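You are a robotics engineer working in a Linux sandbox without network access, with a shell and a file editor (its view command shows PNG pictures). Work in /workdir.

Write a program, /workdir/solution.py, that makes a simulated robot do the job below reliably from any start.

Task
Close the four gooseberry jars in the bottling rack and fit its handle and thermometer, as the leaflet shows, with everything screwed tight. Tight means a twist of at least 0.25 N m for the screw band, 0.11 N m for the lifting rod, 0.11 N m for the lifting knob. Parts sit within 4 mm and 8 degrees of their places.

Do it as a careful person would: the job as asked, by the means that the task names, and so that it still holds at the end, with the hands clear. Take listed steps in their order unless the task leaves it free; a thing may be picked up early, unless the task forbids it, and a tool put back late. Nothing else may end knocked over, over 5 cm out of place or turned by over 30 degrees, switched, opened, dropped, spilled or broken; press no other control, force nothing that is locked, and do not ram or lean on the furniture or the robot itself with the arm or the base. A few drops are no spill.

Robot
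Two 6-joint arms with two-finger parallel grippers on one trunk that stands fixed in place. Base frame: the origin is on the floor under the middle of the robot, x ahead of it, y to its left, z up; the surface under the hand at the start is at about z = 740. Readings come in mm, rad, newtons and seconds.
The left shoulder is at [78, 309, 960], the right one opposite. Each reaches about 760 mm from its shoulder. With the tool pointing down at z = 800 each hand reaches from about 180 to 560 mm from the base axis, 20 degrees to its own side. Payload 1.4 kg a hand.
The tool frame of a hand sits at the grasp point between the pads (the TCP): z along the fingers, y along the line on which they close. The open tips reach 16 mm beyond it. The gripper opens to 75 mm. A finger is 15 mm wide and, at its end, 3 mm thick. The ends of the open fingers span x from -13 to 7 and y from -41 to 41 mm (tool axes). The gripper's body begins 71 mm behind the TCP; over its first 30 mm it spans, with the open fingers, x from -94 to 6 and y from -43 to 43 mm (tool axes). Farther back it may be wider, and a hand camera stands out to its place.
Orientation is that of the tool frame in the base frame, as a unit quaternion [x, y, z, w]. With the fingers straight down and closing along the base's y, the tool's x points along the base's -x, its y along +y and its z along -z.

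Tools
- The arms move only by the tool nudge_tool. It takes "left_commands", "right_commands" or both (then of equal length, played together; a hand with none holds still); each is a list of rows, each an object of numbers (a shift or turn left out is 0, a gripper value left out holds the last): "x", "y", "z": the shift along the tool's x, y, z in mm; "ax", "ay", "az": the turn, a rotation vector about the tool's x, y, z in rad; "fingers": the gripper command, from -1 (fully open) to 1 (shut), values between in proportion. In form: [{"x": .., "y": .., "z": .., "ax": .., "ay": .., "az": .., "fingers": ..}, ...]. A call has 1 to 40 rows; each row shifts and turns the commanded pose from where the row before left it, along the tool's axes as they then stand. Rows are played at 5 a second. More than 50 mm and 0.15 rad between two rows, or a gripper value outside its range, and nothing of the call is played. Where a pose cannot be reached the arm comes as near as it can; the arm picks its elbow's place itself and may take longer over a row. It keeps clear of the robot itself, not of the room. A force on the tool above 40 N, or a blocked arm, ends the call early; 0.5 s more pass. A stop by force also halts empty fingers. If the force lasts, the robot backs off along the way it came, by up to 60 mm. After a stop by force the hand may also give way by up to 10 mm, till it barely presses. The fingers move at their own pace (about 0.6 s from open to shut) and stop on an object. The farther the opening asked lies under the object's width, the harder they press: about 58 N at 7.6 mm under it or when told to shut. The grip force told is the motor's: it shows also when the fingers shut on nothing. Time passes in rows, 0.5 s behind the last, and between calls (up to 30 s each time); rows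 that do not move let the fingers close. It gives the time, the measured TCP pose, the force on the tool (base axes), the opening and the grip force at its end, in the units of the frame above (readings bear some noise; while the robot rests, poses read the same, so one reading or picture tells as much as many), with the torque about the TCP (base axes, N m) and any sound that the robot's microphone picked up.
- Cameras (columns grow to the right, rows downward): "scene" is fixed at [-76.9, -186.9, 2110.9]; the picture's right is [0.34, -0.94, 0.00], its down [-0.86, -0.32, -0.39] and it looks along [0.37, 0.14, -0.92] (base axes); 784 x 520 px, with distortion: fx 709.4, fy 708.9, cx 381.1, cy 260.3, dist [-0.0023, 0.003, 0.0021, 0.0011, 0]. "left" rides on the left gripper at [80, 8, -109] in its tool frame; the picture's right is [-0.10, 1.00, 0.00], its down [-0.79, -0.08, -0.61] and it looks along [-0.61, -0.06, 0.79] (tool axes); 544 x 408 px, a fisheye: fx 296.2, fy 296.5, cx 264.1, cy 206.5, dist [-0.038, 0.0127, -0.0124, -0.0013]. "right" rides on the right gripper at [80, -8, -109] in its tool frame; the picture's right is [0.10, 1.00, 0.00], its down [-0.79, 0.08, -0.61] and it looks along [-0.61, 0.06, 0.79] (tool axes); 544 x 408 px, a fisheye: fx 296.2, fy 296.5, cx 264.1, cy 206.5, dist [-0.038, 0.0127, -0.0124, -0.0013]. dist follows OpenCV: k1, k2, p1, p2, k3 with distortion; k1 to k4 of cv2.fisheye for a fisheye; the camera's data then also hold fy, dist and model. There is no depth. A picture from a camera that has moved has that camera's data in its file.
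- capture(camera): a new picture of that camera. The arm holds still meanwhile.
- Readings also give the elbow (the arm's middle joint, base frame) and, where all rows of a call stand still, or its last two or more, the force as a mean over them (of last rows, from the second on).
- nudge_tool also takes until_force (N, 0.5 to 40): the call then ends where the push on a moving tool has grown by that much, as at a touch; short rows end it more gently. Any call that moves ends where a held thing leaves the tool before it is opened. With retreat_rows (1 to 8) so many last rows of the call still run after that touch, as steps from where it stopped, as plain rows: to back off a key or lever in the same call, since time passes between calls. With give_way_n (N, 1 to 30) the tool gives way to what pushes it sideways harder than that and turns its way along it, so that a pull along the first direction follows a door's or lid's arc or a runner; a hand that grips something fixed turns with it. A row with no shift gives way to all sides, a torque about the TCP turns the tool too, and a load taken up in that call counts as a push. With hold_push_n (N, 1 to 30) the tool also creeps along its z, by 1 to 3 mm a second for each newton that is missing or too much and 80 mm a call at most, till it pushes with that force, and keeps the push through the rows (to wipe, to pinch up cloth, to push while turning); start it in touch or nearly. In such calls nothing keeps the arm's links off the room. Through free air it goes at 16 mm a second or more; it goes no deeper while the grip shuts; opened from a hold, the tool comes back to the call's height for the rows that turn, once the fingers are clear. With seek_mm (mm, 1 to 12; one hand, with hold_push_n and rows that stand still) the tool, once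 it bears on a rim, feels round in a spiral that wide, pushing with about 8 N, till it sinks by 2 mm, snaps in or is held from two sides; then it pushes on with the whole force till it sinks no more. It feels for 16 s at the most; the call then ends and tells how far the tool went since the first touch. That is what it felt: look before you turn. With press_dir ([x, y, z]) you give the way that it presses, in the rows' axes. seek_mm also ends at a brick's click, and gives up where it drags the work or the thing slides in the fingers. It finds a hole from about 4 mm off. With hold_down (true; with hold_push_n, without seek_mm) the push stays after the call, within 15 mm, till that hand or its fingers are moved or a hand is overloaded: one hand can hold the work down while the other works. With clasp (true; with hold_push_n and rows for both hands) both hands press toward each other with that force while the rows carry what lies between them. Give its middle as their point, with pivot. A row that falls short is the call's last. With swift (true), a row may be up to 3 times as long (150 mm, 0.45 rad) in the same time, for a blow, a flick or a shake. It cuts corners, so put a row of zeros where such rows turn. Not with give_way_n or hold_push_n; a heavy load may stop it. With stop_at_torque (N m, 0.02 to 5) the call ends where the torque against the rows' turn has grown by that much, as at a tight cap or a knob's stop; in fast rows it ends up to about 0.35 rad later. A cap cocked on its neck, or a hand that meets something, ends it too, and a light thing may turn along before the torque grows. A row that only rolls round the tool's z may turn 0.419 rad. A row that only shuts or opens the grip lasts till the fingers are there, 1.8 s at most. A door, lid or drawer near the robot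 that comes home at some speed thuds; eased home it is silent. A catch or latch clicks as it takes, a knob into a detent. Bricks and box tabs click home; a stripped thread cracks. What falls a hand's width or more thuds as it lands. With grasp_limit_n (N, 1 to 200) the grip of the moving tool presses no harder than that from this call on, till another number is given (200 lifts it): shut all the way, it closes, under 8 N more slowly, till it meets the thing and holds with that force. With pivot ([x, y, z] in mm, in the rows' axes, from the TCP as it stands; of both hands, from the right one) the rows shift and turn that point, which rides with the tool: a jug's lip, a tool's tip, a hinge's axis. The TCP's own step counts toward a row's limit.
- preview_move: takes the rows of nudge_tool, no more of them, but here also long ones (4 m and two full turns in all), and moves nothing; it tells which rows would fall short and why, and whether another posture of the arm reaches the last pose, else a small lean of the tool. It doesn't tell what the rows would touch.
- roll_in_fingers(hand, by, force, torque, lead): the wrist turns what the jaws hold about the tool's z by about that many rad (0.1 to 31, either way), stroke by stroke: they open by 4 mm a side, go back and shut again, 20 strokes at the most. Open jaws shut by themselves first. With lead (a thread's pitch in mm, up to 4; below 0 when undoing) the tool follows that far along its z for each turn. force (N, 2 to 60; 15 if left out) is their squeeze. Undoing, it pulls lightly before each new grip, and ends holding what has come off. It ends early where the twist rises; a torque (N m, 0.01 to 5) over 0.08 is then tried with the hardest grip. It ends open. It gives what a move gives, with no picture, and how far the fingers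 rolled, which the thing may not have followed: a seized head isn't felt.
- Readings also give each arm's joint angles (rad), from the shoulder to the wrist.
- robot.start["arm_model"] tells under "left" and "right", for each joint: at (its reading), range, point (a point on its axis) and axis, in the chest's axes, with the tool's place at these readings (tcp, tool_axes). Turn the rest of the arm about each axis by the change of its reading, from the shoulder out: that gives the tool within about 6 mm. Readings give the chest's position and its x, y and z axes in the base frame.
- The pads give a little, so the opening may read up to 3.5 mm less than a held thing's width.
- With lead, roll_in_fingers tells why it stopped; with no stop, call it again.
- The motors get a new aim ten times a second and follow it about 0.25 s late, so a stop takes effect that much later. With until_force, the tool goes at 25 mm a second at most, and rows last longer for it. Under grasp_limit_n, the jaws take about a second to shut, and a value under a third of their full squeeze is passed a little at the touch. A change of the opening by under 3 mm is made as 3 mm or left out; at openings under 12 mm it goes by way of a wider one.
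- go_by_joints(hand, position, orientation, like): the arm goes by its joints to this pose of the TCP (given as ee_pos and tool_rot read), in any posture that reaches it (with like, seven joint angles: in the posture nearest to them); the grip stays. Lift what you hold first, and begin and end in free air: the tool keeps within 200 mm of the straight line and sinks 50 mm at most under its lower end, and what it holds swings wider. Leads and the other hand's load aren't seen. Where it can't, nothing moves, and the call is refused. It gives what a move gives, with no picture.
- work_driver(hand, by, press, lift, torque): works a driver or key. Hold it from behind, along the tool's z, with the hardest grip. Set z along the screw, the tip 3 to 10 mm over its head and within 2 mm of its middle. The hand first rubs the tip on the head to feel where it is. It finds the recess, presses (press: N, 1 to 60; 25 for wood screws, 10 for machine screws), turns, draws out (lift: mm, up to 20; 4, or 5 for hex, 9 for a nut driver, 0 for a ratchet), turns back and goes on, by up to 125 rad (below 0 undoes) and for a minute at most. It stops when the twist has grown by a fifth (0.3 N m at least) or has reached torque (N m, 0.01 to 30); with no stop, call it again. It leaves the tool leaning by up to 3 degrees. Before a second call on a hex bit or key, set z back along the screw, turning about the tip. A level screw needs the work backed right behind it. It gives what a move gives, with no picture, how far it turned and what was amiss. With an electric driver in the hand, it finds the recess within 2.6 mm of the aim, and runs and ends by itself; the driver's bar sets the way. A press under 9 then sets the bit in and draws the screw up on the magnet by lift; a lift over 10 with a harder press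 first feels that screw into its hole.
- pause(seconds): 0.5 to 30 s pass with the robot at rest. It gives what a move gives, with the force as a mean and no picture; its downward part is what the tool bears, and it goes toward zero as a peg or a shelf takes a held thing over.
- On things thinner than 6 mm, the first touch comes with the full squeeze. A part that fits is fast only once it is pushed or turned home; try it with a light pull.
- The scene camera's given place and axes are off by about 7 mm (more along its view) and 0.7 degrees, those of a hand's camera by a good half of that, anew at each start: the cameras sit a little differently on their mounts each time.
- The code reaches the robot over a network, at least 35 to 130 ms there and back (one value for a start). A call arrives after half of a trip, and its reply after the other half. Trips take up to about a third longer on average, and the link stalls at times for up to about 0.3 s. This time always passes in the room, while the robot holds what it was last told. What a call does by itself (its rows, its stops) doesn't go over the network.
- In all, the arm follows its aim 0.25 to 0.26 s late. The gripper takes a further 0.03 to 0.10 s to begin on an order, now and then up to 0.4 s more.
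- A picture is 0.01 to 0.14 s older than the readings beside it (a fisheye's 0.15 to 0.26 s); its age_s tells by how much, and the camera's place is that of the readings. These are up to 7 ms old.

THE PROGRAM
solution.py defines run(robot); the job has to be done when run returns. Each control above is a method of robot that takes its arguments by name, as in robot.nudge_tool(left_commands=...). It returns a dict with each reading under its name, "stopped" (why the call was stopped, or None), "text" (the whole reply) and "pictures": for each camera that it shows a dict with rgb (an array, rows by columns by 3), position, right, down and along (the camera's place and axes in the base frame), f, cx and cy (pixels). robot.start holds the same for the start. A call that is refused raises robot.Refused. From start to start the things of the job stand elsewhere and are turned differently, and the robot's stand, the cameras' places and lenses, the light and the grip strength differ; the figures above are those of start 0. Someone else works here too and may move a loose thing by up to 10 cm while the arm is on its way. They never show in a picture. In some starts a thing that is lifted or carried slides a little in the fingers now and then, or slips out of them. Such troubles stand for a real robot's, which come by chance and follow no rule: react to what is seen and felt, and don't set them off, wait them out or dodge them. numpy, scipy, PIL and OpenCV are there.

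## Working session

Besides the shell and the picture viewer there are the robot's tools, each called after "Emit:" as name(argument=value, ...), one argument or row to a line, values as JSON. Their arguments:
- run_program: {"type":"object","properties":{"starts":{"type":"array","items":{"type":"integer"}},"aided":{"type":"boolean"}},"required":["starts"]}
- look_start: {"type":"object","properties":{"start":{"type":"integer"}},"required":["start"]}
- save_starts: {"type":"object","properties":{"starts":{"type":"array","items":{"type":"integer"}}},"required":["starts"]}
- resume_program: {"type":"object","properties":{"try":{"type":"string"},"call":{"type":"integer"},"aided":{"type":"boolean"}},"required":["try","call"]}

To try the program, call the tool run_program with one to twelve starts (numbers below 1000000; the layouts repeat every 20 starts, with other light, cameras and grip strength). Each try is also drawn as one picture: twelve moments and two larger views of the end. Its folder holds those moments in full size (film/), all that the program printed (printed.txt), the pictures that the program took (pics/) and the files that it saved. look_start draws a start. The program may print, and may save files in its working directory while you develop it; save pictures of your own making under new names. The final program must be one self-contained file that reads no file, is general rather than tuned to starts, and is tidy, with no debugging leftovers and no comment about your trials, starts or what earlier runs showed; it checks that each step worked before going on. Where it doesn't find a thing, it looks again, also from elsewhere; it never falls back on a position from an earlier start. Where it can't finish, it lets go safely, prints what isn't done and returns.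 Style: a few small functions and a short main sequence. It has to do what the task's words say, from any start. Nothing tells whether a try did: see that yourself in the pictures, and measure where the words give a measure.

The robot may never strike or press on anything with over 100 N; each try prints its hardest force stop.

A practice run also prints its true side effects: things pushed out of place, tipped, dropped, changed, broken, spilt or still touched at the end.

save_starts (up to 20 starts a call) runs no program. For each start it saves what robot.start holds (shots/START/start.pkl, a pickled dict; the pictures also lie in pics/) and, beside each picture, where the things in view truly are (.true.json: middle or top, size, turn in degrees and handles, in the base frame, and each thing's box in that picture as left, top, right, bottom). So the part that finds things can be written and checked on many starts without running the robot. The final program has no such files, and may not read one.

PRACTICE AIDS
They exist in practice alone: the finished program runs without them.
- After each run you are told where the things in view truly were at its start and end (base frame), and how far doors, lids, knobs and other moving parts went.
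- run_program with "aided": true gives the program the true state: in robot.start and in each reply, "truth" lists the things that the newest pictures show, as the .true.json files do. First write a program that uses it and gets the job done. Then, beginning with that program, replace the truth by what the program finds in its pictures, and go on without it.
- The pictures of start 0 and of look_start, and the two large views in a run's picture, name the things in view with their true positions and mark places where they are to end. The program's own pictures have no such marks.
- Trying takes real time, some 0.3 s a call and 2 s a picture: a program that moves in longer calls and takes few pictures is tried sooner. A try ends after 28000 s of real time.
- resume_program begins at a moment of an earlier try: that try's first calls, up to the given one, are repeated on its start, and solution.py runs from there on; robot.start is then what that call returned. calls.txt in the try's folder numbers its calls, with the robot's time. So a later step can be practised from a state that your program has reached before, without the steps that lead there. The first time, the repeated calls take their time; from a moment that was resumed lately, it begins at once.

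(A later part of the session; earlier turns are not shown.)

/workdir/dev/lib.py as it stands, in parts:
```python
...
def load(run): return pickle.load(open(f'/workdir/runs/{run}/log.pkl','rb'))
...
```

```bash
cd /workdir; cat src/f_find.py; cat dev/lib.py dev/data.py dev/det.py dev/datascript.py
```

```text
# ---------------------------------------------------------------- finding the parts

def doubled(directions):
    x, y = np.moveaxis(directions, -1, 0)
    return np.stack([x * x - y * y, 2 * x * y], -1)


def grain(colours, sharpness=0):
    """The direction of the edges in a picture as a doubled angle, up to 1 in size."""
    slopes = np.stack([cv2.Sobel(np.log(colours + 20), -1, 1 - k, k) / 8 for k in (0, 1)], 3)
    angles = doubled(slopes).sum(2)
    size = np.linalg.norm(angles, axis=2) + 1e-9
    return angles * ((size / maximum_filter(size, 3)) ** sharpness / (size + 0.0015))[..., None]


def hues(view, pixels):
    """How much redder and how much bluer than the view's wood some pixels are."""
    wood = view.pixels(table_grid(20, TABLE, view.eye * [0, 1, 0] + [480, 0, 0], (150, 200)))
    ratios = [np.log(view.colours(p) + 12) @ np.float32([[1, 0], [-1, -1], [0, 1]]) for p in (pixels, wood[view.shows(wood)])]
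    return np.moveaxis(ratios[0] - np.median(ratios[1], 0), -1, 0) if len(ratios[1]) else np.zeros((2, *pixels.shape[:-1]))


def roundness(view, pixels):
    return grain(view.colours(pixels))


def greenness(view, pixels):
    red, blue = hues(view, pixels)
    return (np.clip((-red - 0.45 * blue - 0.08) / 0.15, 0, 1) * (red > -0.24))[..., None]


def redness(view, pixels):
    return np.clip(hues(view, pixels)[0] - 0.4, 0, 0.5)[..., None]


def places(views, cue, height, inner, outer):
    """Places at a height where the views agree on a cue between two radii, the plainest first."""
    grid = table_grid(2, TABLE + height, (470, 0), (270, 680))
    total, weight = 0, 0.3
    for view in views:
        pixels = view.pixels(grid)
        trust = cv2.erode(np.float32(view.shows(pixels)), None) * (300 / np.linalg.norm(grid - view.eye, axis=2)) ** 3
        total, weight = total + trust[..., None] * cue(view, pixels), weight + trust
    around = table_grid(2, 0, (0, 0), (outer, outer))[..., 1::-1]
    radius = np.linalg.norm(around, axis=2, keepdims=True)
    kernel = (radius >= inner) * (radius <= outer) / (radius + 4)
    kernel = kernel / kernel.sum() * (doubled(unit(around)) if cue is roundness else 1)
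    score = sum(cv2.filter2D(total[..., k] / weight, -1, kernel[..., k]) for k in range(total.shape[2]))
    peaks = (score == maximum_filter(score, outer + 1)) & (score > 0.01)
    return sorted(zip(score[peaks], grid[peaks]), key=lambda peak: -peak[0])[:60]


def tint_at(views, place):
    """How much redder and bluer a place is than what lies around it."""
    rings = [place + np.vstack([r * compass(24) for r in radii]) for radii in ((7, 13, 17, 19), (36, 46, 56))]
    return np.mean([hues(v, v.pixels(rings[0])).mean(1) - np.median(hues(v, v.pixels(rings[1])), 1) for v in views], 0)


def nearest_views(views, place, count):
    around = place + 25 * compass(6)
    showing = [view for view in views if view.shows(view.pixels(around)).sum() > 4]
    return sorted(showing, key=lambda view: np.linalg.norm(view.eye - place))[:count]


def slide(views, kind, pose, shifts=np.zeros((1, 3)), every=1):
    """How well the views show a part at a pose, for each of some shifts; a view may be 2 mm out."""
    total = 0
    for view in views:
        edges = kind.outline(carry(inverse(pose), view.eye))[::every]
        middle = carry(pose, edges.points.mean(0))
        pitch = max(view.focal[0] / np.linalg.norm(middle - view.eye), 0.8)
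        moves = (view.pixels(middle + shifts) - view.pixels(middle)) / pitch
        half = np.ceil(np.abs(moves).max(0)) + 2
        grid = table_grid(1, 0, (0, 0), half)[..., :2]
        pixels, normals = edges.drawn(view, pose)
        met = (sample(view.grain, pixels + pitch * grid[:, :, None]) * doubled(normals)).sum(3)
        scores = (met - 0.12 * view.shows(pixels)).sum(2) * every / kind.size
        total = total + sample(np.float32(maximum_filter(scores, 3)), (moves + half)[:, ::-1])
    return total / max(len(views), 1)


def attitudes(lean):
    """Ways to stand or lie with this lean."""
    return [turn(np.radians(lean) * axis) for axis in compass(1 if lean % 180 == 0 else 16 if 45 < lean < 135 else 6)]


def resting(kind, axes, place, level):
    """The part's pose with its blob over a place and its lowest point on a level."""
    pose = frame(place - axes @ (kind.middle * UP), axes)
    return shifted(pose, (level - carry(pose, kind.hull)[:, 2].min()) * UP)


SHIFTS = block(np.arange(-14, 15, 2), np.arange(-14, 15, 2), np.arange(-12, 17, 2))


def match(views, kind, place, leans):
    """The best score and pose of a part near a place."""
    trials = []
    for axes in (axes for lean in leans for axes in attitudes(lean)):
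        pose = resting(kind, axes, place, TABLE + 8)
        scores = slide(views, kind, pose, SHIFTS, 2) + np.zeros(len(SHIFTS))
        trials.append((scores.max(), shifted(pose, SHIFTS[scores.argmax()])))
    best = sorted(trials, key=lambda trial: -trial[0])[:4]
    poses = [fit_pose(views, pose, kind.outline, [4, 4, 4, 8, 8, 8], (5, 4, 3, 2), kind.middle * UP).pose for _, pose in best]
    return max(((np.max(slide(views, kind, pose)), pose) for pose in poses), key=lambda trial: trial[0])


class Thing:
    def __init__(self, kind, pose):
        self.kind, self.pose = kind, pose

    @property
    def place(self):
        return carry(self.pose, self.kind.middle * UP)

    def covers(self, points, margin=0):
        """How far points are outside the part (below 0: inside)."""
        local = carry(inverse(self.pose), points)[..., None, :]
        radius, bottom, top = self.kind.bulk.T
        out, over = np.hypot(local[..., 0], local[..., 1]) - radius, np.abs(local[..., 2] - (bottom + top) / 2) - (top - bottom) / 2
        return (np.hypot(np.maximum(out, 0), np.maximum(over, 0)) + np.minimum(np.maximum(out, over), 0)).min(-1)


LOW = (roundness, 24, 8, 28)
SEARCHES = {  # where to look, how many places to try, and the limits of the tint there
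    RING: (LOW, 6, (0.05, -0.2), (1, 1)),
    LID: (LOW, 6, (-1, -0.12), (-0.07, 1)),
    BAND: (LOW, 7, (-0.1, -1), (1, 0.08)),
    JAR: ((greenness, 35, 0, 24), 6, (-1, -1), (0.15, 0.03)),
    THERMOMETER: ((redness, 143, 0, 10), 2, (-9, -9), (9, 9)),
    ROD: ((roundness, 118, 3, 12), 6, (-9, -9), (9, 9)),
    KNOB: (LOW, 10, (-0.08, -0.4), (0.3, 0.12))}


def find_things(views, rack, wanted, taken):
    """The wanted number of each kind, as far as the views show them away from the rack and from places taken."""
    maps, things = functools.cache(lambda cue: places(views, *cue)), []

    def vacant(place):
        near = [np.hypot(*(place - other.place)[:2]) < other.kind.bulk[:, 0].max() + 12 for other in things + taken]
        return np.abs(carry(inverse(rack), place)[:2]).max() > 88 and not any(near)

    for kind, (cue, tries, low, high) in SEARCHES.items():
        trials = []
        for strength, place in maps(cue) if wanted[kind] else []:
            near = nearest_views(views, place, 8) if len(trials) < tries and vacant(place) else []
            if near and np.all((low < tint_at(near, place)) & (tint_at(near, place) < high)):
                score, pose = match(near[:6], kind, place, kind.leans)
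                trials.append((score + strength / 2, pose))
        found = 0
        for score, pose in sorted(trials, key=lambda trial: -trial[0]):
            thing = Thing(kind, pose)
            thing.score, thing.rivals = score, sorted([t[0] for t in trials])[::-1][wanted[kind]:]
            if found < wanted[kind] and vacant(thing.place):
                things.append(thing)
                found += 1
        if kind is THERMOMETER:
            taken = taken + [Thing(HOLDER, thing.pose) for thing in things if thing.kind is kind]
    return things
import os
os.environ.setdefault('OMP_NUM_THREADS','1');os.environ.setdefault('OPENBLAS_NUM_THREADS','1')
import glob,pickle,sys,json,time
for _f in sorted(glob.glob('/workdir/src/[a-y]_*.py')): exec(compile(open(_f).read(),_f,'exec'))
cv2.setNumThreads(1)
np.set_printoptions(precision=2,suppress=True,linewidth=200)
from mont import mont
from tap import Tap,readlog
def load(run): return pickle.load(open(f'/workdir/runs/{run}/log.pkl','rb'))
_look=Arm.look
def _look2(self):
    v=_look(self)
    if isinstance(self.robot,Tap):
        v.n=self.robot.n
        self.robot.put(dict(kind='view',side=self.side,pose=v.pose,tool=v.tool,angles=v.angles,width=float(self.width),errors=self.chain.errors,mount=self.chain.true_mount(),tag=getattr(self.robot,'tag','') if 'tag' in self.robot.__dict__ else ''))
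    return v
Arm.look=_look2
def picfiles(run):
    return [f for f in sorted(glob.glob(f'/workdir/runs/{run}/pics/*.png'),key=lambda f:int(os.path.basename(f).split('_')[0])) if not os.path.basename(f).startswith('000')]
def views(run,L=None,only=None):
    L=L or readlog(run);out=[];files=picfiles(run);k=-1;CH={h:Chain(L[0]['reply'],h) for h in('left','right')}
    ncap=sum(d['kind']=='capture' for d in L);files=files[len(files)-ncap:]
    for i,d in enumerate(L):
        if d['kind']=='capture': k+=1;c=d
        if d['kind']=='view' and (only is None or only(d)):
            p=dict(c['reply']['pictures'][d['side']]);assert d['side'] in files[k],(files[k],d['side'])
            p['rgb']=cv2.imread(files[k])[...,::-1]
            v=View(p,CH[d['side']],d['angles']);v.__dict__.update({k:d[k] for k in('pose','tool','angles','width','errors','tag','n','side','mount')});v.file=files[k];v.raw=p['rgb'];v.truth=c['reply'].get('truth');hide_hand(v,v.width);out.append(v)
    return out
def resumed(robot,run,upto=10**9):
    L=readlog(run);now=robot.start;print('resume keys',[k for k in now if not k.startswith(('left','right'))])
    robot=Tap(robot);robot.start=L[0]['reply'];A={h:Arm(robot,h) for h in('left','right')}
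    robot.f.seek(0);robot.f.truncate();robot.put(L[0])
    for d in L:
        if d['n']>upto: break
        if d['kind']=='view': A[d['side']].chain.errors=d['errors']
    r=robot.pause(seconds=.5)
    for a in A.values(): a.note(r);a.aim=a.read
    return robot,A,L
class Zoom:
    """upright pinhole crop of a view about a 3D point; half = half width in mm at the point"""
    def __init__(s,v,point,half=45,size=560,gamma=1,up=UP):
        point=np.asarray(point,float);z=unit(point-v.eye);x=np.cross(z,up)
        if np.linalg.norm(x)<.15: x=-v.pose[:3,0]-z*(z@-v.pose[:3,0])
        x=unit(x);y=np.cross(z,x);s.R=np.c_[x,y,z];s.eye=v.eye;s.f=size/2/half*np.linalg.norm(point-v.eye);s.c=size/2;s.v=v
        g=np.stack(np.meshgrid(np.arange(size),np.arange(size)),-1)
        px=v.pixels(s.eye+s.rays(g)*100)
        im=cv2.remap(np.ascontiguousarray(v.raw),np.float32(px),None,cv2.INTER_CUBIC)
        if gamma!=1: im=np.uint8(255*(im/255.)**gamma)
        s.im=np.ascontiguousarray(im[...,::-1])
    def rays(s,g):
        g=np.asarray(g,float);return unit(np.concatenate([(g-s.c)/s.f,np.ones(g.shape[:-1]+(1,))],-1))@s.R.T
    def px(s,P):
        l=(np.asarray(P,float)-s.eye)@s.R;return l[...,:2]/l[...,2:]*s.f+s.c
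    def dots(s,P,col=(0,0,255),r=1):
        for p in s.px(np.reshape(P,(-1,3))):
            if np.abs(p).max()<5000: cv2.circle(s.im,tuple(np.round(p*16).astype(int).tolist()),int(r*16),col,-1,cv2.LINE_AA,4)
        return s
    def ring(s,pose,r,z,col=(0,0,255),n=36): return s.dots(carry(pose,compass(n)*r+z*UP),col)
    def text(s,t): cv2.putText(s.im,str(t),(3,14),0,.5,(0,0,255),1);return s
def show(zs,cols=3,out='/tmp/m.png'): mont([z.im if hasattr(z,'im') else z for z in zs],out,cols,False)
def tri(eyes,rays):
    A=sum(np.eye(3)-np.outer(r,r) for r in rays);b=sum((np.eye(3)-np.outer(r,r))@e for e,r in zip(eyes,rays));P=np.linalg.solve(A,b)
    return P,[np.linalg.norm(np.cross(P-e,r)) for e,r in zip(eyes,rays)]
def drawn(v,kind,T,half=40,size=400,gamma=1,centre=None,reach=2):
    z=Zoom(v,carry(T,[0,0,kind.stack[:,1:].mean() if centre is None else centre]),half,size,gamma)
    e=kind.outline(carry(inverse(T),v.eye));e,px,n,w=find_edges(v,T,e,reach);p0=v.pixels(carry(T,e.points));ok=(w>.3)&(np.abs(((px-p0)*n).sum(1))<.8)
    z.dots(carry(T,e.points[ok]),(255,0,0),1.3).dots(carry(T,e.points[~ok]),(0,0,255),1.3);return z
from lib import *
class FakeRobot:
    def __init__(s,start): s.start=start
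def runname(k): return sorted(glob.glob(f'/workdir/runs/03[345]_start{k}'))[-1].split('/')[-1]
def dataset(k):
    run=runname(k);V=views(run);C={v.side:v.chain for v in V};cache=f'/workdir/dev/cache/cal{k}.pkl'
    if os.path.exists(cache):
        rack,par=pickle.load(open(cache,'rb'))
        for h in C: C[h].seat,C[h].errors=par[h]
    else:
        S={}
        for h,c in C.items():
            class A:
                chain=c;side=h;todo=[v for v in V if v.side==h and v.tag=='cal']
                def swing(s,*a,**k): return bool(s.todo)
                def look(s): v=s.todo.pop(0);v.place();return v
            rack=learn_arm(A(),[v for v in V if v.side==h and v.tag=='survey'],S)
        print(k,'sightings',[len(s) for s in S.values()]);pickle.dump((rack,{h:(c.seat,c.errors) for h,c in C.items()}),open(cache,'wb'))
    for v in V:
        v.place();v.free=np.uint8(np.hypot(*(np.indices(v.free.shape)[::-1]-v.centre[:,None,None]))<.98*v.focal[0]);hide_hand(v,v.width)
    T=json.load(open(f'/workdir/shots/{k%20}/pics/000_scene.true.json'))['things']
    tr=[t for t in T if 'rack' in t['name']][0]
    M=rack@inverse(frame([*tr['centre'][:2],TABLE],spin(tr['yaw']+90)))
    return V,rack,T,M,C
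def plane(v,z,step=2,near=(450,0),half=(300,650)):
    g=table_grid(step*8,z,near,half);px=np.float32(v.pixels(g));n=((g.shape[1]-1)*8+1,(g.shape[0]-1)*8+1)
    m=np.float32(np.stack(np.meshgrid(np.arange(n[0])/8,np.arange(n[1])/8),-1));px=cv2.remap(px,m,None,cv2.INTER_LINEAR)
    return cv2.remap(v.rgb,px,None,cv2.INTER_LINEAR),cv2.remap(v.free,px,None,cv2.INTER_NEAREST)
def best(V,P,n,r=30):
    c=[v for v in V if v.shows(v.pixels(P+np.r_[compass(6)*r,[[0,0,0]]])).all()]
    return sorted(c,key=lambda v:np.linalg.norm(v.eye-P))[:n]
def generatrix(v,T,rs,zs):
    out=compass(48);R,Z=np.meshgrid(rs,zs);P=R[...,None,None]*out+Z[...,None,None]*UP
    px=v.pixels(carry(T,P));t=unit(v.pixels(carry(T,P+.2*np.cross(UP,out)))-px);n=t[...,::-1]*[1,-1]
    s=np.linalg.norm(v.colours(px+.5*n)-v.colours(px-.5*n),axis=-1);return (np.tanh(s/15)*v.shows(px)).mean(-1)
def showgen(G,rs,zs,k=12):
    im=cv2.applyColorMap(np.uint8(255*(G-G.min())/np.ptp(G)),cv2.COLORMAP_TURBO)[::-1];st=rs[1]-rs[0]
    im=cv2.resize(im,None,fx=k*st,fy=k*st,interpolation=cv2.INTER_CUBIC)
    for r in range(0,40,5): x=int((r-rs[0]+st/2)*k);cv2.line(im,(x,0),(x,2000),(0,0,0),1);cv2.putText(im,str(r),(x,10),0,.4,(255,255,255))
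    for z in range(-5,150,5): y=int((zs[-1]-z+st/2)*k);cv2.line(im,(0,y),(2000,y),(0,0,0),1);cv2.putText(im,str(z),(0,y),0,.4,(255,255,255))
    return im
import sys;sys.path.insert(0,'/workdir/dev')
from data import *
for k in map(int,sys.argv[1:]):
    V,rack,T,M,C=dataset(k);t0=time.time()
    th=find_things(V,rack,{kd:kd.count for kd in KINDS},[]);out=[]
    for kd in KINDS:
        l=[t for t in th if t.kind is kd];out.append(f"{kd.name[:4]}{len(l)} {100*min(t.score for t in l):.0f}>{100*(l[0].rivals+[0])[0]:.0f}")
    miss=[(t['name'],t['centre'],t['tilt']) for t in T[1:] if not any(x.kind.name in t['name'] and np.linalg.norm(carry(x.pose,t['size'][2]/2*UP)-carry(M,t['centre']))<6 for x in th)]
    err=[]
    for t in T[1:]:
        x=min(th,key=lambda x:np.linalg.norm(x.place-carry(M,t['centre'])))
        if abs(lean(x.pose)-t['tilt'])>5: err.append(f"{x.kind.name}:{t['tilt']}/{lean(x.pose):.0f}")
    print(k,' '.join(out),miss,*err,'knob',th[-1].place.round(),round(lean(th[-1].pose)),round(time.time()-t0),flush=True)
    pickle.dump([(t.kind.name,t.pose) for t in th],open(f'/workdir/dev/cache/things{k}.pkl','wb'))
    z=[drawn(nearest_views(V,t.place,1)[0],t.kind,t.pose,45,150) for t in th if t.kind in(KNOB,JAR)]
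    show(z,5,f'/tmp/d{k}.png')
import sys;sys.path.insert(0,'/workdir/dev')
from exp import *
def survey_stations(arm):
    side = np.sign(arm.chain.points[0, 1])
    spots = [(260, -10, b) for b in (55, 20, -15, -48)] + [(375, 5, b) for b in (-40, -13, 13, 40)]
    return [frame([*(arm.chain.points[0] + spin(side * b) @ [r, 0, 0])[:2], TABLE + 235], pointing(side * b * 0.8, pitch)) for r, pitch, b in spots]
def run(robot):
    robot=Tap(robot);A={h:Arm(robot,h) for h in('left','right')};t=time.process_time()
    for h in A: A[h].swing(park[h])
    p=robot.capture(camera='scene')['pictures']['scene'];v=View(p,camera_pose(p))
    f=spot_rack(v,rack_guess(v),12,range(-45,46,5));rack=frame(v.ground(v.pixels(f.pose[:3,3]),TABLE),spin(heading(f.pose)));S={}
    for h,a in A.items():
        robot.tag='cal';rack=learn_arm(a,rack,S);robot.tag='survey'
        for P in survey_stations(a)[::-1]:
            a.swing(reachable(a,P),rest=1);a.look()
        a.swing(park[h])
    robot.put(dict(kind='rack',pose=rack,errors={h:a.chain.errors for h,a in A.items()}))
    print('rack',rack[:2,3],heading(rack),[len(s) for s in S.values()],'cpu',time.process_time()-t)
```

```bash
cd /workdir; cat dev/exp.py; ls runs; ls dev/cache
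```

```text
from lib import *
park={'left':frame([230,480,970],pointing(20)),'right':frame([230,-480,970],pointing(-20))}
def say(a,t,goal=None):
    r=a.reply;m=gap(goal,a.pose) if goal is not None else np.r_[a.pose[:3,3],0,0,0]
    extra=' | '.join(l for l in r['text'].split('\n') if l and not l.startswith(('left_','right_','chest','clock','stopped')) and 'joints allow' not in l and 'a turn about' not in l)
    print(f"{a.robot.n:3d} {t:10s} p{m[:3].round(1)} r{np.degrees(m[3:]).round(1)} F{a.force.round(1)} T{a.torque[2]:.2f} w{a.width} g{a.squeeze} {r['stopped'] or ''} {extra[:300]}",flush=True)
def at(point,yaw,pitch,local=(0,0,8)):
    R=pointing(yaw,pitch);return frame(np.array(point,float)-R@np.array(local,float),R)
def up(T,h): return shifted(T,[0,0,h])
def hop(a,T,z):
    if a.pose[2,3]<z-5: a.glide(up(a.pose,z-a.pose[2,3]))
    a.swing(up(T,max(0,z-T[2,3])));a.glide(T,rest=1)
def truth(robot,name,near=None):
    for t in robot.truth or []:
        if name in t['name'] and (near is None or np.hypot(*(np.array(t['centre'][:2])-near[:2]))<45): print('   truth',t['name'],t['centre'],t['yaw'],t['tilt'],t['foot_top_z'])
def refit(a,rack,held=None,filled=()):
    v=a.look()
    if held is not None: hide(v,carry(a.pose,held),3)
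    f=fit_pose([v],rack,lambda e:rack_outline(e,filled),[4,4,4,.3,.3,2]);print('rack',gap(rack,f.pose)[:3],np.degrees(gap(rack,f.pose)[3:]),f.share,f.count);return f.pose
def cyl(T,pose,r,z0,z1): return carry(inverse(T)@pose,np.vstack([compass(12)*r+z*UP for z in(z0,z1)]))
def locate(a,kind,T,G,heights=(70,25),spread=(5,5,5,1,1,1)):
    V=[]
    for i,h in enumerate(heights):
        P=up(G,h)
        if i==0: P=shifted(P,-P[:3,0]*[1,1,0]*30);hop(a,P,930)
        else: a.glide(P,rest=2)
        V.append(a.look())
    f=fit_pose(V,T,kind.outline,spread,(10,6,4,3,2,2));print('located',kind.name,f.pose[:3,3],round(f.share,2));return f.pose
def exhibit(a,b):
    s=1 if a.side=='left' else -1
    P=frame([340,s*90,1000],pointing(0,20));hop(a,P,940);a.look()
    tgt=carry(a.pose,[0,0,12])
    for pitch,dz in((52,0),(80,0)):
        T=aimed(b,tgt,pointing(s*55,pitch),190,-22)
        if b.chain.readings_for(T)[1]>.02: b.swing(T,rest=2);b.look()
        else: print('no exhibit',pitch)
    b.swing(park[b.side])
def stepdown(a,P,hs,tag=''):
    for h in hs: a.follow([up(P,h)],rest=1);say(a,f'{tag}h{h}',P)
def pick(a,kind,T,hz,yaw,pitch,local,opening,force,heights=(70,25)):
    a.grip(opening);T=locate(a,kind,T,at(carry(T,hz*UP),yaw,pitch,local),heights);G=at(carry(T,hz*UP),yaw,pitch,local)
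    a.settle(up(G,heights[-1]-5));a.glide(G,step=8,rest=1);a.settle(G);say(a,'settled',G);a.look()
    a.grip(0,grasp_limit_n=force);say(a,'grip',G);a.look();held=inverse(a.pose)@T
    a.glide(up(G,40),step=8,rest=2);say(a,'lift',G);v=a.look()
    f=fit_pose([v],a.pose@held,kind.outline,[3,3,3,5,5,5]);h2=inverse(a.pose)@f.pose;print('held',held[:3,3],h2[:3,3],np.degrees(gap(held,h2)[3:]),f.share)
    return held
def putat(a,held,rack,local,yaw,clear,hull,filled):
    def goal():
        P=frame(carry(rack,local))@inverse(held);c=carry(rack,local);R=spin(yaw-heading(P)+180);return frame(c+R@(P[:3,3]-c),R@P[:3,:3])
    hop(a,up(goal(),clear+15),900);a.settle(up(goal(),clear+15));rack=refit(a,rack,hull,filled);P=goal();a.settle(up(P,clear),.3);say(a,'hover',P);a.look();return P
def turned(P,c,deg):
    R=spin(deg);return frame(c+R@(P[:3,3]-c),R@P[:3,:3])
def putat(a,held,rack,local,yaw,clear,hull,filled,z=880):
    def goal(yaw):
        P=frame(carry(rack,local))@inverse(held);return turned(P,carry(rack,local),yaw-heading(P)+180)
    if yaw is None:
        yaw=max(range(-180,180,10),key=lambda y:min(.3,a.chain.readings_for(np.array([goal(y),up(goal(y),max(clear+15,z-goal(y)[2,3]))]))[1].min())-abs(wrapped(y-bearing(a,goal(y)[:3,3])))/1000);print('yaw',yaw)
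    hop(a,up(goal(yaw),clear+15),z);a.settle(up(goal(yaw),clear+15),1.5);rack=refit(a,rack,hull,filled);P=goal(yaw);a.settle(up(P,clear),.5);say(a,'hover',P);a.look();return P
def reachable(a,T):
    d=unit((a.chain.points[0]-T[:3,3])*[1,1,0])
    for k in range(60):
        if a.chain.readings_for(shifted(T,d*k*4))[1]>.03: break
    return shifted(T,d*k*4)
def hop(a,T,z):
    if a.pose[2,3]<z-5: a.glide(reachable(a,up(a.pose,z-a.pose[2,3])))
    a.swing(reachable(a,up(T,max(0,z-T[2,3]))));a.glide(T,rest=1)
def pick(a,kind,T,hz,yaw,pitch,local,opening,force,heights=(70,25),lift=40):
    a.grip(opening,grasp_limit_n=200);T=locate(a,kind,T,at(carry(T,hz*UP),yaw,pitch,local),heights);G=at(carry(T,hz*UP),yaw,pitch,local)
    for h in(heights[-1]-5,10,4): a.settle(up(G,h),.5,2)
    a.settle(G,.8,2);say(a,'settled',G);a.look()
    a.grip(0,grasp_limit_n=force);say(a,'grip',G);a.look();held=inverse(a.pose)@T;held[1,3]-=carry(held,hz*UP)[1]
    a.glide(up(a.pose,lift),step=8,rest=2);say(a,'lift',G);v=a.look()
    f=fit_pose([v],a.pose@held,kind.outline,[1,1,1,3,3,.1],pivot=hz*UP);h2=inverse(a.pose)@f.pose;print('held',held[:3,3],h2[:3,3],np.degrees(gap(held,h2)[3:]),f.share)
    return h2
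def locate(a,kind,T,G,heights=(70,25),spread=(5,5,5,1,1,1)):
    V=[]
    for i,h in enumerate(heights):
        P=up(G,h)
        if i==0: P=reachable(a,shifted(P,P[:3,0]*[1,1,0]*30));hop(a,P,960)
        else: a.glide(P,rest=1)
        V.append(a.look())
    f=fit_pose(V,T,kind.outline,spread,(10,6,4,3,2,2));print('located',kind.name,f.pose[:3,3],round(f.share,2));return f.pose
def screw(a,held,hz,width,force,limit,span=(45,-45),strokes=8):
    P=a.pose;c=carry(P@held,hz*UP);y0=wrapped(heading(P)+180);b=bearing(a,c)
    def G(yaw,z): return up(turned(P,c,yaw-y0),z)
    yaw=y0;tot=0
    for stroke in range(strokes):
        z=a.pose[2,3]-P[2,3];out=[];ok=True
        while yaw>b+span[1]+10 and ok:
            ok=a.follow([G(yaw-k,z-3) for k in(5,10,15,20,25,30)],stop_at_torque=limit);tot+=yaw-wrapped(heading(a.pose)+180);yaw-=30
            out.append(f'{(carry(a.pose@held,hz*UP)-c).round(1)} F{a.force[2]} T{a.torque[2]}')
        print(stroke,round(tot),' | '.join(out),a.reply['stopped'] or '',[l for l in a.reply['text'].split('\n') if 'sound' in l]);a.look()
        if not ok: break
        z=a.pose[2,3]-P[2,3];yaw=wrapped(heading(a.pose)+180);a.follow([G(yaw,z)],width=width+12,rest=1,grasp_limit_n=200)
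        a.follow([G(y,z) for y in np.linspace(yaw,b+span[0],13)[1:]]);yaw=b+span[0];a.settle(G(yaw,z),1,2);a.grip(0,grasp_limit_n=force)
def screw(a,P,c,width,force,limit,span=(45,-45),strokes=8,look=False):
    """P: nominal grip pose (fixed height), c: point on axis"""
    y0=wrapped(heading(P)+180);b=bearing(a,c)
    def G(yaw,z): return up(turned(P,c,yaw-y0),z)
    tot=0
    for stroke in range(strokes):
        yaw=wrapped(heading(a.pose)+180);z=a.pose[2,3]-P[2,3];ok=True;t0=a.robot.clock
        if yaw>b+span[1]+10:
            ok=a.follow([G(y,z-3) for y in np.arange(yaw-6,b+span[1],-6)],stop_at_torque=limit);tot+=yaw-wrapped(heading(a.pose)+180)
            print(stroke,round(tot),f'z{z:.1f} F{a.force} T{a.torque[2]} t{a.robot.clock-t0:.1f}',a.reply['stopped'] or '',[l for l in a.reply['text'].split('\n') if 'sound' in l])
        if look: a.look()
        if not ok: break
        z=a.pose[2,3]-P[2,3];yaw=wrapped(heading(a.pose)+180);a.follow([G(yaw,z)],width=width+12,rest=1,grasp_limit_n=200)
        a.follow([G(y,0) for y in np.linspace(yaw,b+span[0],13)[1:]]);a.settle(G(b+span[0],0),1.5,2);a.grip(0,grasp_limit_n=force)
    return G
def curve(a,G,steps,z=-2):
    y0=wrapped(heading(a.pose)+180);z+=a.pose[2,3]-G(0,0)[2,3];out=[]
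    for k in steps:
        a.follow([G(y0-k,z)]);out.append(f"{k}:{wrapped(y0-heading(a.pose)-180):.0f}/{a.torque[2]}"+''.join(l for l in a.reply['text'].split('\n') if 'sound' in l or 'stopped' in l))
    print(' '.join(out),'g',a.squeeze)
002_start1
003_start0
004_start0
005_start0
005_start18
006_start18
007_start18
008_start18
009_start18
010_start18
011_start18
012_start18
013_start18
014_start18
015_start18
016_start18
017_start18
018_start18
019_start18
020_start18
021_start18
022_start18
023_start18
024_start18
025_start18
026_start18
027_start18
028_start18
029_start18
030_start18
031_start18
032_start18
033_start0
033_start1
033_start2
033_start3
033_start4
033_start5
033_start6
033_start7
033_start8
033_start9
034_start10
034_start11
034_start12
034_start13
034_start14
034_start15
034_start16
034_start17
034_start18
034_start19
cal0.pkl
cal1.pkl
cal10.pkl
cal11.pkl
cal12.pkl
cal13.pkl
cal14.pkl
cal15.pkl
cal16.pkl
cal18.pkl
cal19.pkl
cal2.pkl
cal3.pkl
cal4.pkl
cal5.pkl
cal6.pkl
cal7.pkl
cal8.pkl
cal9.pkl
things0.pkl
things1.pkl
things10.pkl
things11.pkl
things12.pkl
things13.pkl
things14.pkl
things15.pkl
things16.pkl
things18.pkl
things19.pkl
things2.pkl
things3.pkl
things4.pkl
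things5.pkl
things6.pkl
things7.pkl
things8.pkl
things9.pkl
```

View /workdir/start0/pics/000_scene.png

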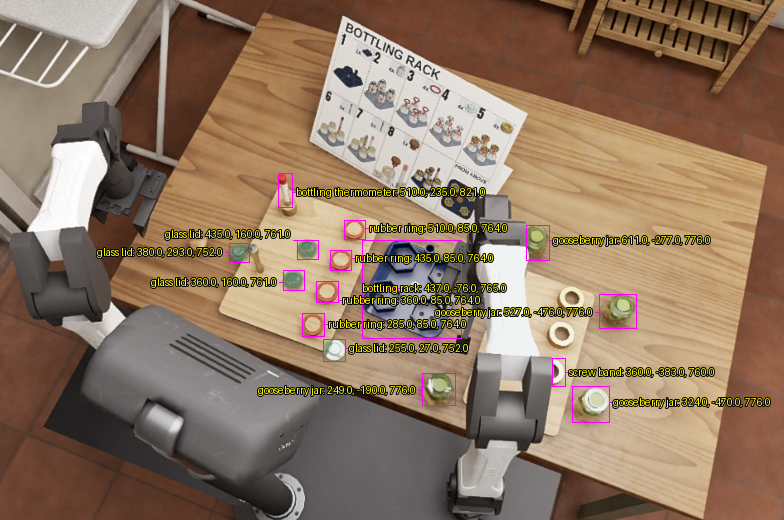

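```bash
cd /workdir; ls runs/032_start18 runs/020_start18; grep -rl "42.8" runs/*/*.py dev/*.py 2>/dev/null | head; cat dev/tap.py dev/mont.py; python -c "
import pickle,numpy as np
s=pickle.load(open('shots/0/start.pkl','rb'));m=s['arm_model']['left']
for k in ('at','range','point','axis','tcp'): print(k,np.round(m[k],2).tolist())
print([k for k in s])"; for r in runs/01[4-9]_start18 runs/02[0-2]_start18; do echo $r; grep -n "w42\|w43\|w5\.\|w39" $r/printed.txt | head -5 | cut -c1-170; done
```

```text
runs/020_start18:
calls.txt
film
film.png
log.pkl
pics
printed.txt
solution.py

runs/032_start18:
calls.txt
film
film.png
log.pkl
pics
printed.txt
solution.py
runs/016_start18/solution.py
# development-only recorder: wraps the robot and logs every call without the pixels
import pickle,time
class Tap:
    def __init__(s,robot):
        s._r=robot;s.start=robot.start;s.Refused=robot.Refused;s.f=open('log.pkl','wb');s.n=0;s.truth=robot.start.get('truth');s.clock=robot.start.get('clock',0)
        s.put(dict(kind='start',reply=s.strip(robot.start)))
    def strip(s,r):
        r=dict(r)
        if r.get('pictures'): r['pictures']={c:{k:v for k,v in p.items() if k!='rgb'} for c,p in r['pictures'].items()}
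        return r
    def put(s,d): d['n']=s.n;pickle.dump(d,s.f);s.f.flush()
    def __getattr__(s,name):
        def call(**kw):
            r=getattr(s._r,name)(**kw);s.n+=1
            if r.get('truth'): s.truth=r['truth']
            s.clock=r.get('clock',s.clock)
            s.put(dict(kind=name,args=kw,reply=s.strip(r)));return r
        return call
def readlog(run):
    f=open(f'/workdir/runs/{run}/log.pkl','rb');L=[]
    while True:
        try: L.append(pickle.load(f))
        except Exception: return L
import cv2,numpy as np,sys,os
def mont(files,out,cols=3,rot=True,scale=1,crop=None):
    ims=[]
    for f in files:
        im=cv2.imread(f) if isinstance(f,str) else f
        if crop: im=im[crop[1]:crop[3],crop[0]:crop[2]]
        if rot: im=im[::-1,::-1].copy()
        if scale!=1: im=cv2.resize(im,None,fx=scale,fy=scale,interpolation=cv2.INTER_CUBIC if scale>1 else cv2.INTER_AREA)
        im=np.ascontiguousarray(im)
        if isinstance(f,str): cv2.putText(im,os.path.basename(f)[:-4],(3,14),0,.5,(0,255,255),1)
        ims.append(im)
    h=max(i.shape[0] for i in ims); w=max(i.shape[1] for i in ims)
    rows=(len(ims)+cols-1)//cols
    M=np.zeros((rows*h,cols*w,3),np.uint8)
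    for k,im in enumerate(ims): M[k//cols*h:k//cols*h+im.shape[0],k%cols*w:k%cols*w+im.shape[1]]=im
    cv2.imwrite(out,M)
if __name__=='__main__':
    import argparse
    a=argparse.ArgumentParser(); a.add_argument('f',nargs='+'); a.add_argument('-o',default='/tmp/m.png'); a.add_argument('-c',type=int,default=3); a.add_argument('-s',type=float,default=1); a.add_argument('-n',action='store_true'); a.add_argument('--crop',type=int,nargs=4)
    a=a.parse_args(); mont(a.f,a.o,a.c,not a.n,a.s,a.crop)
at [-0.44, 0.1, 0.0, 1.81, 1.23, 1.57, -0.44]
range [[-2.58, 3.02], [-1.54, 2.06], [0.0, 0.0], [0.03, 3.05], [-1.54, 1.54], [0.03, 3.11], [-2.06, 2.06]]
point [[60.0, 300.0, -40.9], [78.1, 308.6, 0.0], [78.1, 308.6, 0.0], [100.8, 319.4, 262.8], [327.5, 427.5, 239.4], [363.8, 444.8, 165.7], [328.3, 428.0, 130.1]]
axis [[0.0, 0.0, -1.0], [-0.43, 0.9, 0.0], [0.0, 0.0, 0.0], [-0.43, 0.9, 0.0], [-0.43, 0.9, 0.0], [0.9, 0.43, 0.01], [-0.01, -0.01, 1.0]]
tcp [285.2, 428.5, -1.2]
['stopped', 'text', 'clock', 'left_ee_pos', 'left_tool_rot', 'left_contact_force', 'left_ft_torque', 'left_gripper_width', 'left_grasp_force', 'left_joint angles', 'left_elbow', 'right_ee_pos', 'right_tool_rot', 'right_contact_force', 'right_ft_torque', 'right_gripper_width', 'right_grasp_force', 'right_joint angles', 'right_elbow', 'chest position', 'chest axes', 'pictures', 'arm_model']
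runs/014_start18
3: 17 grip       p[-0.2  0.4 -0.3] r[0.  0.2 0.1] F[ 0.6 -0.5  0.5] T0.01 w43.9 g5.8  
9: 39 grip       p[1.4 0.1 0.7] r[0.1 0.  0.1] F[0.1 0.1 0.9] T0.01 w43.9 g5.0  
15: 60 grip       p[1.8 0.2 1.4] r[-0.   0.   0.1] F[-0.4  1.   0. ] T-0.02 w43.9 g5.5  
runs/015_start18
3: 17 grip       p[-0.2 -0.3 -0.3] r[-0.   0.1 -0.1] F[0.  0.4 0. ] T0.02 w43.9 g5.9  
4: 18 up         p[-3.4  1.3 21. ] r[ 0.3  0.6 -0.1] F[-0.4  0.9 -1. ] T0.00 w43.2 g0.8 stopped in row 1 (left hand): the held thing left the tool; the commanded pose is 
5: 20 wait       p[-3.5  1.5 20.8] r[ 0.3  0.6 -0.2] F[-0.7 -0.6 -0.6] T0.01 w42.8 g0.5  
6: 22 wait       p[-3.5  1.5 20.7] r[ 0.3  0.6 -0.1] F[0.1 0.7 0.1] T-0.01 w42.8 g0.1  
7: 24 wait       p[-3.5  1.5 20.8] r[ 0.3  0.6 -0.1] F[-0.2 -0.8 -0.4] T0.03 w42.8 g0.1  
runs/016_start18
3: 15 grip       p[ 0.1 -0.5  0.4] r[ 0.1  0.1 -0.3] F[-0.3  0.  -0.4] T0.01 w43.9 g11.3  
4: 16 hop        p[-35.8  36.8   4.8] r[ 0.1 -0.1 -0.2] F[-2.6  1.3  1.2] T0.03 w42.8 g0.1  
17: 40 pinch      p[ 3.5 -0.3  0.6] r[-0.3 -0.7  0.3] F[0.2 0.9 1.1] T-0.02 w5.4 g13.1  
19: 42 lift       p[ 1.1  0.3 41.5] r[-0.1 -0.   0.2] F[ 0.5 -0.7 -0.8] T-0.02 w5.4 g12.5  
20: 44 wait       p[ 1.4  0.2 41.9] r[-0.2 -0.1  0.3] F[ 1.  -0.5 -1. ] T-0.02 w5.4 g13.4  
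runs/017_start18
runs/018_start18
runs/019_start18
runs/020_start18
4: 15 hover      p[ 0.1 -0.8  7.3] r[-0.3  0.1  0.2] F[ 0.6 -1.2 -0.5] T-0.01 w5.4 g12.8  
5: 17 h4         p[-0.3 -0.1  3.4] r[-0.1  0.2  0.2] F[ 0.8 -1.  -0.5] T-0.01 w5.4 g12.9  
6: 19 h1         p[-0.2  0.6 -1.1] r[-0.1  0.3  0.3] F[ 1.8 -0.2  0.2] T0.00 w5.4 g13.4  
7: 21 h-1        p[-0.2  0.6 -2.1] r[-0.1  0.2  0.3] F[ 1.8 -0.9  1.2] T-0.01 w5.4 g12.5  
8: 23 h-3        p[-0.1  0.5 -1.9] r[-0.2  0.2  0.3] F[ 2.5 -2.6  2.3] T0.04 w5.4 g12.9  
runs/021_start18
runs/022_start18
```

```bash
cd /workdir; cat runs/016_start18/solution.py; cat runs/016_start18/printed.txt | cut -c1-200; echo; cat runs/020_start18/solution.py;  cat runs/020_start18/printed.txt | cut -c1-200; cat runs/032_start18/solution.py; cut -c1-220 runs/032_start18/printed.txt | tail -30
```

```text
import sys;sys.path.insert(0,'/workdir/dev')
from exp import *
def run(robot):
    robot,A,log=resumed(robot,'006_start18');L=A['left'];robot.tag='ring'
    rack=[d for d in log if d['kind']=='rack'][0]['pose']
    G=at([411.3,136.4,761.4],-25,10,(-3,0,6));hop(L,up(G,20),930)
    L.grip(54,grasp_limit_n=200)
    L.settle(up(G,20));L.glide(G,step=8,rest=1);L.settle(G);say(L,'settled',G)
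    L.grip(39.5,grasp_limit_n=9);say(L,'grip',G)
    d=np.array([-38,38,0.]);P=[up(G,26),shifted(G,d*.5+[0,0,26]),shifted(G,d+[0,0,22]),shifted(G,d+[0,0,4]),shifted(G,d+[0,0,2])]
    L.follow(P,width=42.8);say(L,'hop',G);L.look();L.grip(56,grasp_limit_n=200);L.glide(shifted(G,d+[0,0,40]),rest=1);v=L.look();truth(robot,'ring',G[:3,3]+d/2)
    best=max((fit_pose([v],frame(np.array([411.3,136.4,747.5])+d+[x,y,0]),RING.outline,[8,8,2,3,3,3],(10,6,4,3,2,2)) for x in(-6,0,6) for y in(-6,0,6)),key=lambda f:f.count)
    print(best.pose,best.share);T=frame(best.pose[:3,3])
    def pinch(T): return at(carry(T,spin(-25)@[0,19.3,0]),-25,10,(3,0,16))
    L.grip(22);T=locate(L,RING,T,pinch(T));G=pinch(T)
    L.settle(up(G,12));stepdown(L,G,(6,2,0,-2,-4,-6));L.look()
    L.grip(0,grasp_limit_n=10);say(L,'pinch',G);L.look();held=inverse(L.pose)@T;print('held',held.tolist())
    L.glide(up(G,40),step=8,rest=2);say(L,'lift',G);L.look();L.note(robot.pause(seconds=10));say(L,'wait',G);v=L.look()
    f=fit_pose([v],L.pose@held,RING.outline,[3,3,3,10,10,10]);h2=inverse(L.pose)@f.pose;print('held',held[:3,3],h2[:3,3],np.degrees(gap(held,h2)[3:]),f.share);print(h2.tolist())
resume keys ['stopped', 'text', 'clock', 'chest position', 'chest axes', 'truth', 'pictures', 'arm_model']
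 14 settled    p[-0.2 -0.5  0.1] r[ 0.1  0.1 -0.2] F[-0.5 -0.3 -0.3] T-0.03 w54.1 g0.1  
 15 grip       p[ 0.1 -0.5  0.4] r[ 0.1  0.1 -0.3] F[-0.3  0.  -0.4] T0.01 w43.9 g11.3  
 16 hop        p[-35.8  36.8   4.8] r[ 0.1 -0.1 -0.2] F[-2.6  1.3  1.2] T0.03 w42.8 g0.1  
   truth rubber ring [375.0, 172.0, 752.0] -91.0 0 [750.0, 753.0]
[[  1.    -0.     0.   375.64]
 [  0.     1.     0.01 172.75]
 [ -0.    -0.01   1.   746.94]
 [  0.     0.     0.     1.  ]] 0.8469387755102041
located ring [375.72 173.36 746.41] 0.53
 33 h6         p[ 4.3 -0.5 12.6] r[-0.3 -0.7  0.1] F[ 1.  -0.7  0.3] T-0.01 w21.8 g0.2  
 34 h2         p[ 4.6 -0.6  9.6] r[-0.3 -0.9  0.1] F[0.8 0.2 0.9] T0.00 w21.8 g0.1  
 35 h0         p[ 4.4 -0.6  7.2] r[-0.3 -0.8  0.1] F[ 0.  -0.1  0.8] T-0.03 w21.8 g0.1  
 36 h-2        p[ 3.5 -0.3  4.4] r[-0.3 -0.8  0.1] F[0.4 0.6 0.5] T0.01 w21.8 g0.1  
 37 h-4        p[ 3.5 -0.4  3.8] r[-0.3 -0.7  0.1] F[ 0.4 -0.2  0.7] T0.01 w21.8 g0.0  
 38 h-6        p[ 4.4 -0.7  1.6] r[-0.3 -0.9  0.1] F[ 0.4 -0.2  0.5] T-0.01 w21.8 g0.0  
 40 pinch      p[ 3.5 -0.3  0.6] r[-0.3 -0.7  0.3] F[0.2 0.9 1.1] T-0.02 w5.4 g13.1  
held [[-0.8929332381739975, 0.41041441604968054, -0.18501415962648726, 6.921990198993001], [0.4170208322477683, 0.9088901408404542, 0.0035124570066448406, -20.449922710601356], [0.16959910859167787, -
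 42 lift       p[ 1.1  0.3 41.5] r[-0.1 -0.   0.2] F[ 0.5 -0.7 -0.8] T-0.02 w5.4 g12.5  
 44 wait       p[ 1.4  0.2 41.9] r[-0.2 -0.1  0.3] F[ 1.  -0.5 -1. ] T-0.02 w5.4 g13.4  
held [  6.92 -20.45  16.04] [  5.57 -19.76  15.62] [-4.06 -2.29  0.75] 0.17893818481561022
[[-0.903850808528842, 0.40246958966771595, -0.14516179012917355, 5.573153694467976], [0.4149729602192734, 0.9072587155644998, -0.06840369374958659, -19.761577451527728], [0.10416889270647048, -0.12206

import sys;sys.path.insert(0,'/workdir/dev')
from exp import *
def run(robot):
    robot,A,log=resumed(robot,'006_start18');L=A['left'];robot.tag='ring'
    rack=[d for d in log if d['kind']=='rack'][0]['pose']
    held=frame([2.3,-19.5,16.3],pointing(-25,10).T)
    hull=cyl(np.eye(4),held,23,-1,4)
    L.glide(up(L.pose,85))
    P=putat(L,held,rack,POCKETS[2]+81*UP,None,8,hull,(2,))
    for h in(4,1,-1,-3,-5): stepdown(L,P,[h]);L.look()
    L.grip(10,grasp_limit_n=200);say(L,'open',P);L.look();truth(robot,'ring',P[:3,3])
    L.glide(up(P,25),step=8,rest=1);L.look();truth(robot,'ring',P[:3,3]);truth(robot,'jar',P[:3,3])
    L.grip(75);L.look()
resume keys ['stopped', 'text', 'clock', 'chest position', 'chest axes', 'taken', 'truth', 'pictures', 'arm_model']
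yaw 20
rack [ 1.33 -0.09  0.02] [-0.18  0.21 -0.25] 0.9655172413793104 84.0
 15 hover      p[ 0.1 -0.8  7.3] r[-0.3  0.1  0.2] F[ 0.6 -1.2 -0.5] T-0.01 w5.4 g12.8  
 17 h4         p[-0.3 -0.1  3.4] r[-0.1  0.2  0.2] F[ 0.8 -1.  -0.5] T-0.01 w5.4 g12.9  
 19 h1         p[-0.2  0.6 -1.1] r[-0.1  0.3  0.3] F[ 1.8 -0.2  0.2] T0.00 w5.4 g13.4  
 21 h-1        p[-0.2  0.6 -2.1] r[-0.1  0.2  0.3] F[ 1.8 -0.9  1.2] T-0.01 w5.4 g12.5  
 23 h-3        p[-0.1  0.5 -1.9] r[-0.2  0.2  0.3] F[ 2.5 -2.6  2.3] T0.04 w5.4 g12.9  
 25 h-5        p[-0.1  0.5 -2.2] r[-0.2  0.2  0.3] F[ 2.8 -4.   3.9] T0.04 w5.4 g12.4  
 27 open       p[-1.6  2.6 -1.7] r[0.3 0.4 0.2] F[ 0.5 -0.9  0.9] T0.00 w10.5 g0.1  
   truth rubber ring [423.0, -76.0, 820.0] -36.0 0 [818.0, 821.0]
   truth rubber ring [423.0, -76.0, 820.0] -36.0 0 [818.0, 821.0]
   truth gooseberry jar [423.0, -77.0, 784.0] -27.0 0 [748.0, 821.0]
import sys;sys.path.insert(0,'/workdir/dev')
from exp import *
def run(robot):
    robot,A,log=resumed(robot,'006_start18');L=A['left'];R=A['right'];robot.tag='knob'
    d=[d for d in readlog('031_start18') if d['kind']=='note'][0];held=d['held'];P=d['P']
    for h in(4,1,-2,-5,-8,-11,-14):
        L.follow([up(P,h)]);say(L,f'h{h}',P)
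    L.look();G=screw(L,up(P,-8),(P@held)[:3,3],37,200,.15,(55,-55),26);L.look()
    curve(L,G,range(3,25,3));L.look();curve(L,G,range(-3,-35,-3));
  6 h-8        p[-0.3 -1.2 -9.7] r[ 0.2  0.2 -0. ] F[-1.8  2.4  1.5] T-0.02 w0.0 g31.6  stops so far: 1, the hardest at 59 N
  7 h-11       p[ -0.1  -1.3 -10.1] r[ 0.1  0.1 -0. ] F[ 2.1 -2.6  4.3] T-0.03 w0.0 g31.6  stops so far: 1, the hardest at 59 N
  8 h-14       p[ -0.1  -1.3 -10.4] r[ 0.   0.1 -0. ] F[ 1.3 -1.6  6.9] T0.02 w0.0 g31.4  stops so far: 1, the hardest at 59 N
0 65 z-1.8 F[ 3.  -2.5  2.8] T0.05 t2.9  []
1 173 z0.6 F[-2.9  2.7 -0.7] T0.0 t4.2  []
2 280 z-1.0 F[0.6 0.7 0.2] T0.04 t4.2  []
3 389 z3.3 F[-2.7  0.7 -1. ] T0.03 t4.4  []
4 496 z-1.9 F[ 3.6 -3.   2.3] T0.05 t4.2  []
5 604 z-0.7 F[-6.6  3.5 -2.1] T0.02 t4.2  []
6 712 z-1.1 F[-2.2  1.8  1.4] T-0.02 t4.2  []
7 819 z-1.7 F[ 2.5 -1.1 -0.2] T0.03 t4.2  []
8 927 z-1.4 F[-5.6  4.3 -0.5] T0.05 t4.3  []
9 1034 z0.0 F[-4.1  2.1 -0.5] T-0.01 t4.2  []
10 1142 z-1.0 F[-2.3  1.3  0.8] T0.08 t4.2  []
11 1250 z1.5 F[ 3.7 -2.9  0.6] T0.05 t4.3  []
12 1358 z-0.2 F[-5.1  3.1 -1.5] T0.06 t4.2  []
13 1465 z-0.9 F[-3.5  2.5 -0.6] T0.04 t4.2  []
14 1573 z-1.0 F[-6.7  4.4 -0.4] T0.06 t4.4  []
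15 1681 z0.4 F[ 5.9 -3.7  2.2] T0.06 t4.2  []
16 1789 z-1.6 F[ 4.  -2.1  0.8] T0.0 t4.4  []
17 1897 z2.4 F[-5.6  3.2 -1.2] T0.0 t4.3  []
18 2004 z2.4 F[-6.   3.4 -2.2] T0.0 t4.3  []
19 2112 z0.1 F[-3.8  2.4 -2. ] T0.04 t4.3  []
20 2220 z-1.6 F[-3.   1.9 -1.4] T0.03 t4.2  []
21 2328 z-0.6 F[-4.9  2.3 -0.4] T0.05 t4.3  []
22 2435 z1.2 F[-4.2  2.2  0.5] T-0.01 t4.2  []
23 2543 z-1.7 F[ 3.  -2.7  1.9] T0.05 t4.3  []
24 2560 z-5.6 F[-0.9  1.6  0.2] T0.01 t2.0 stopped in row 4 (left hand): the torque grew by the amount asked; the commanded pose is now the measured one []
3:2/0.15 6:5/0.24 9:8/0.14 12:12/0.11 15:15/0.12 18:18/0.08 21:21/0.07 24:23/0.1 g 56.5
-3:-2/-0.14 -6:-5/-0.15 -9:-7/-0.18 -12:-11/-0.18 -15:-14/-0.15 -18:-17/-0.08 -21:-20/-0.14 -24:-23/-0.11 -27:-26/-0.08 -30:-29/-0.1 -33:-32/-0.17 g 57.4
```

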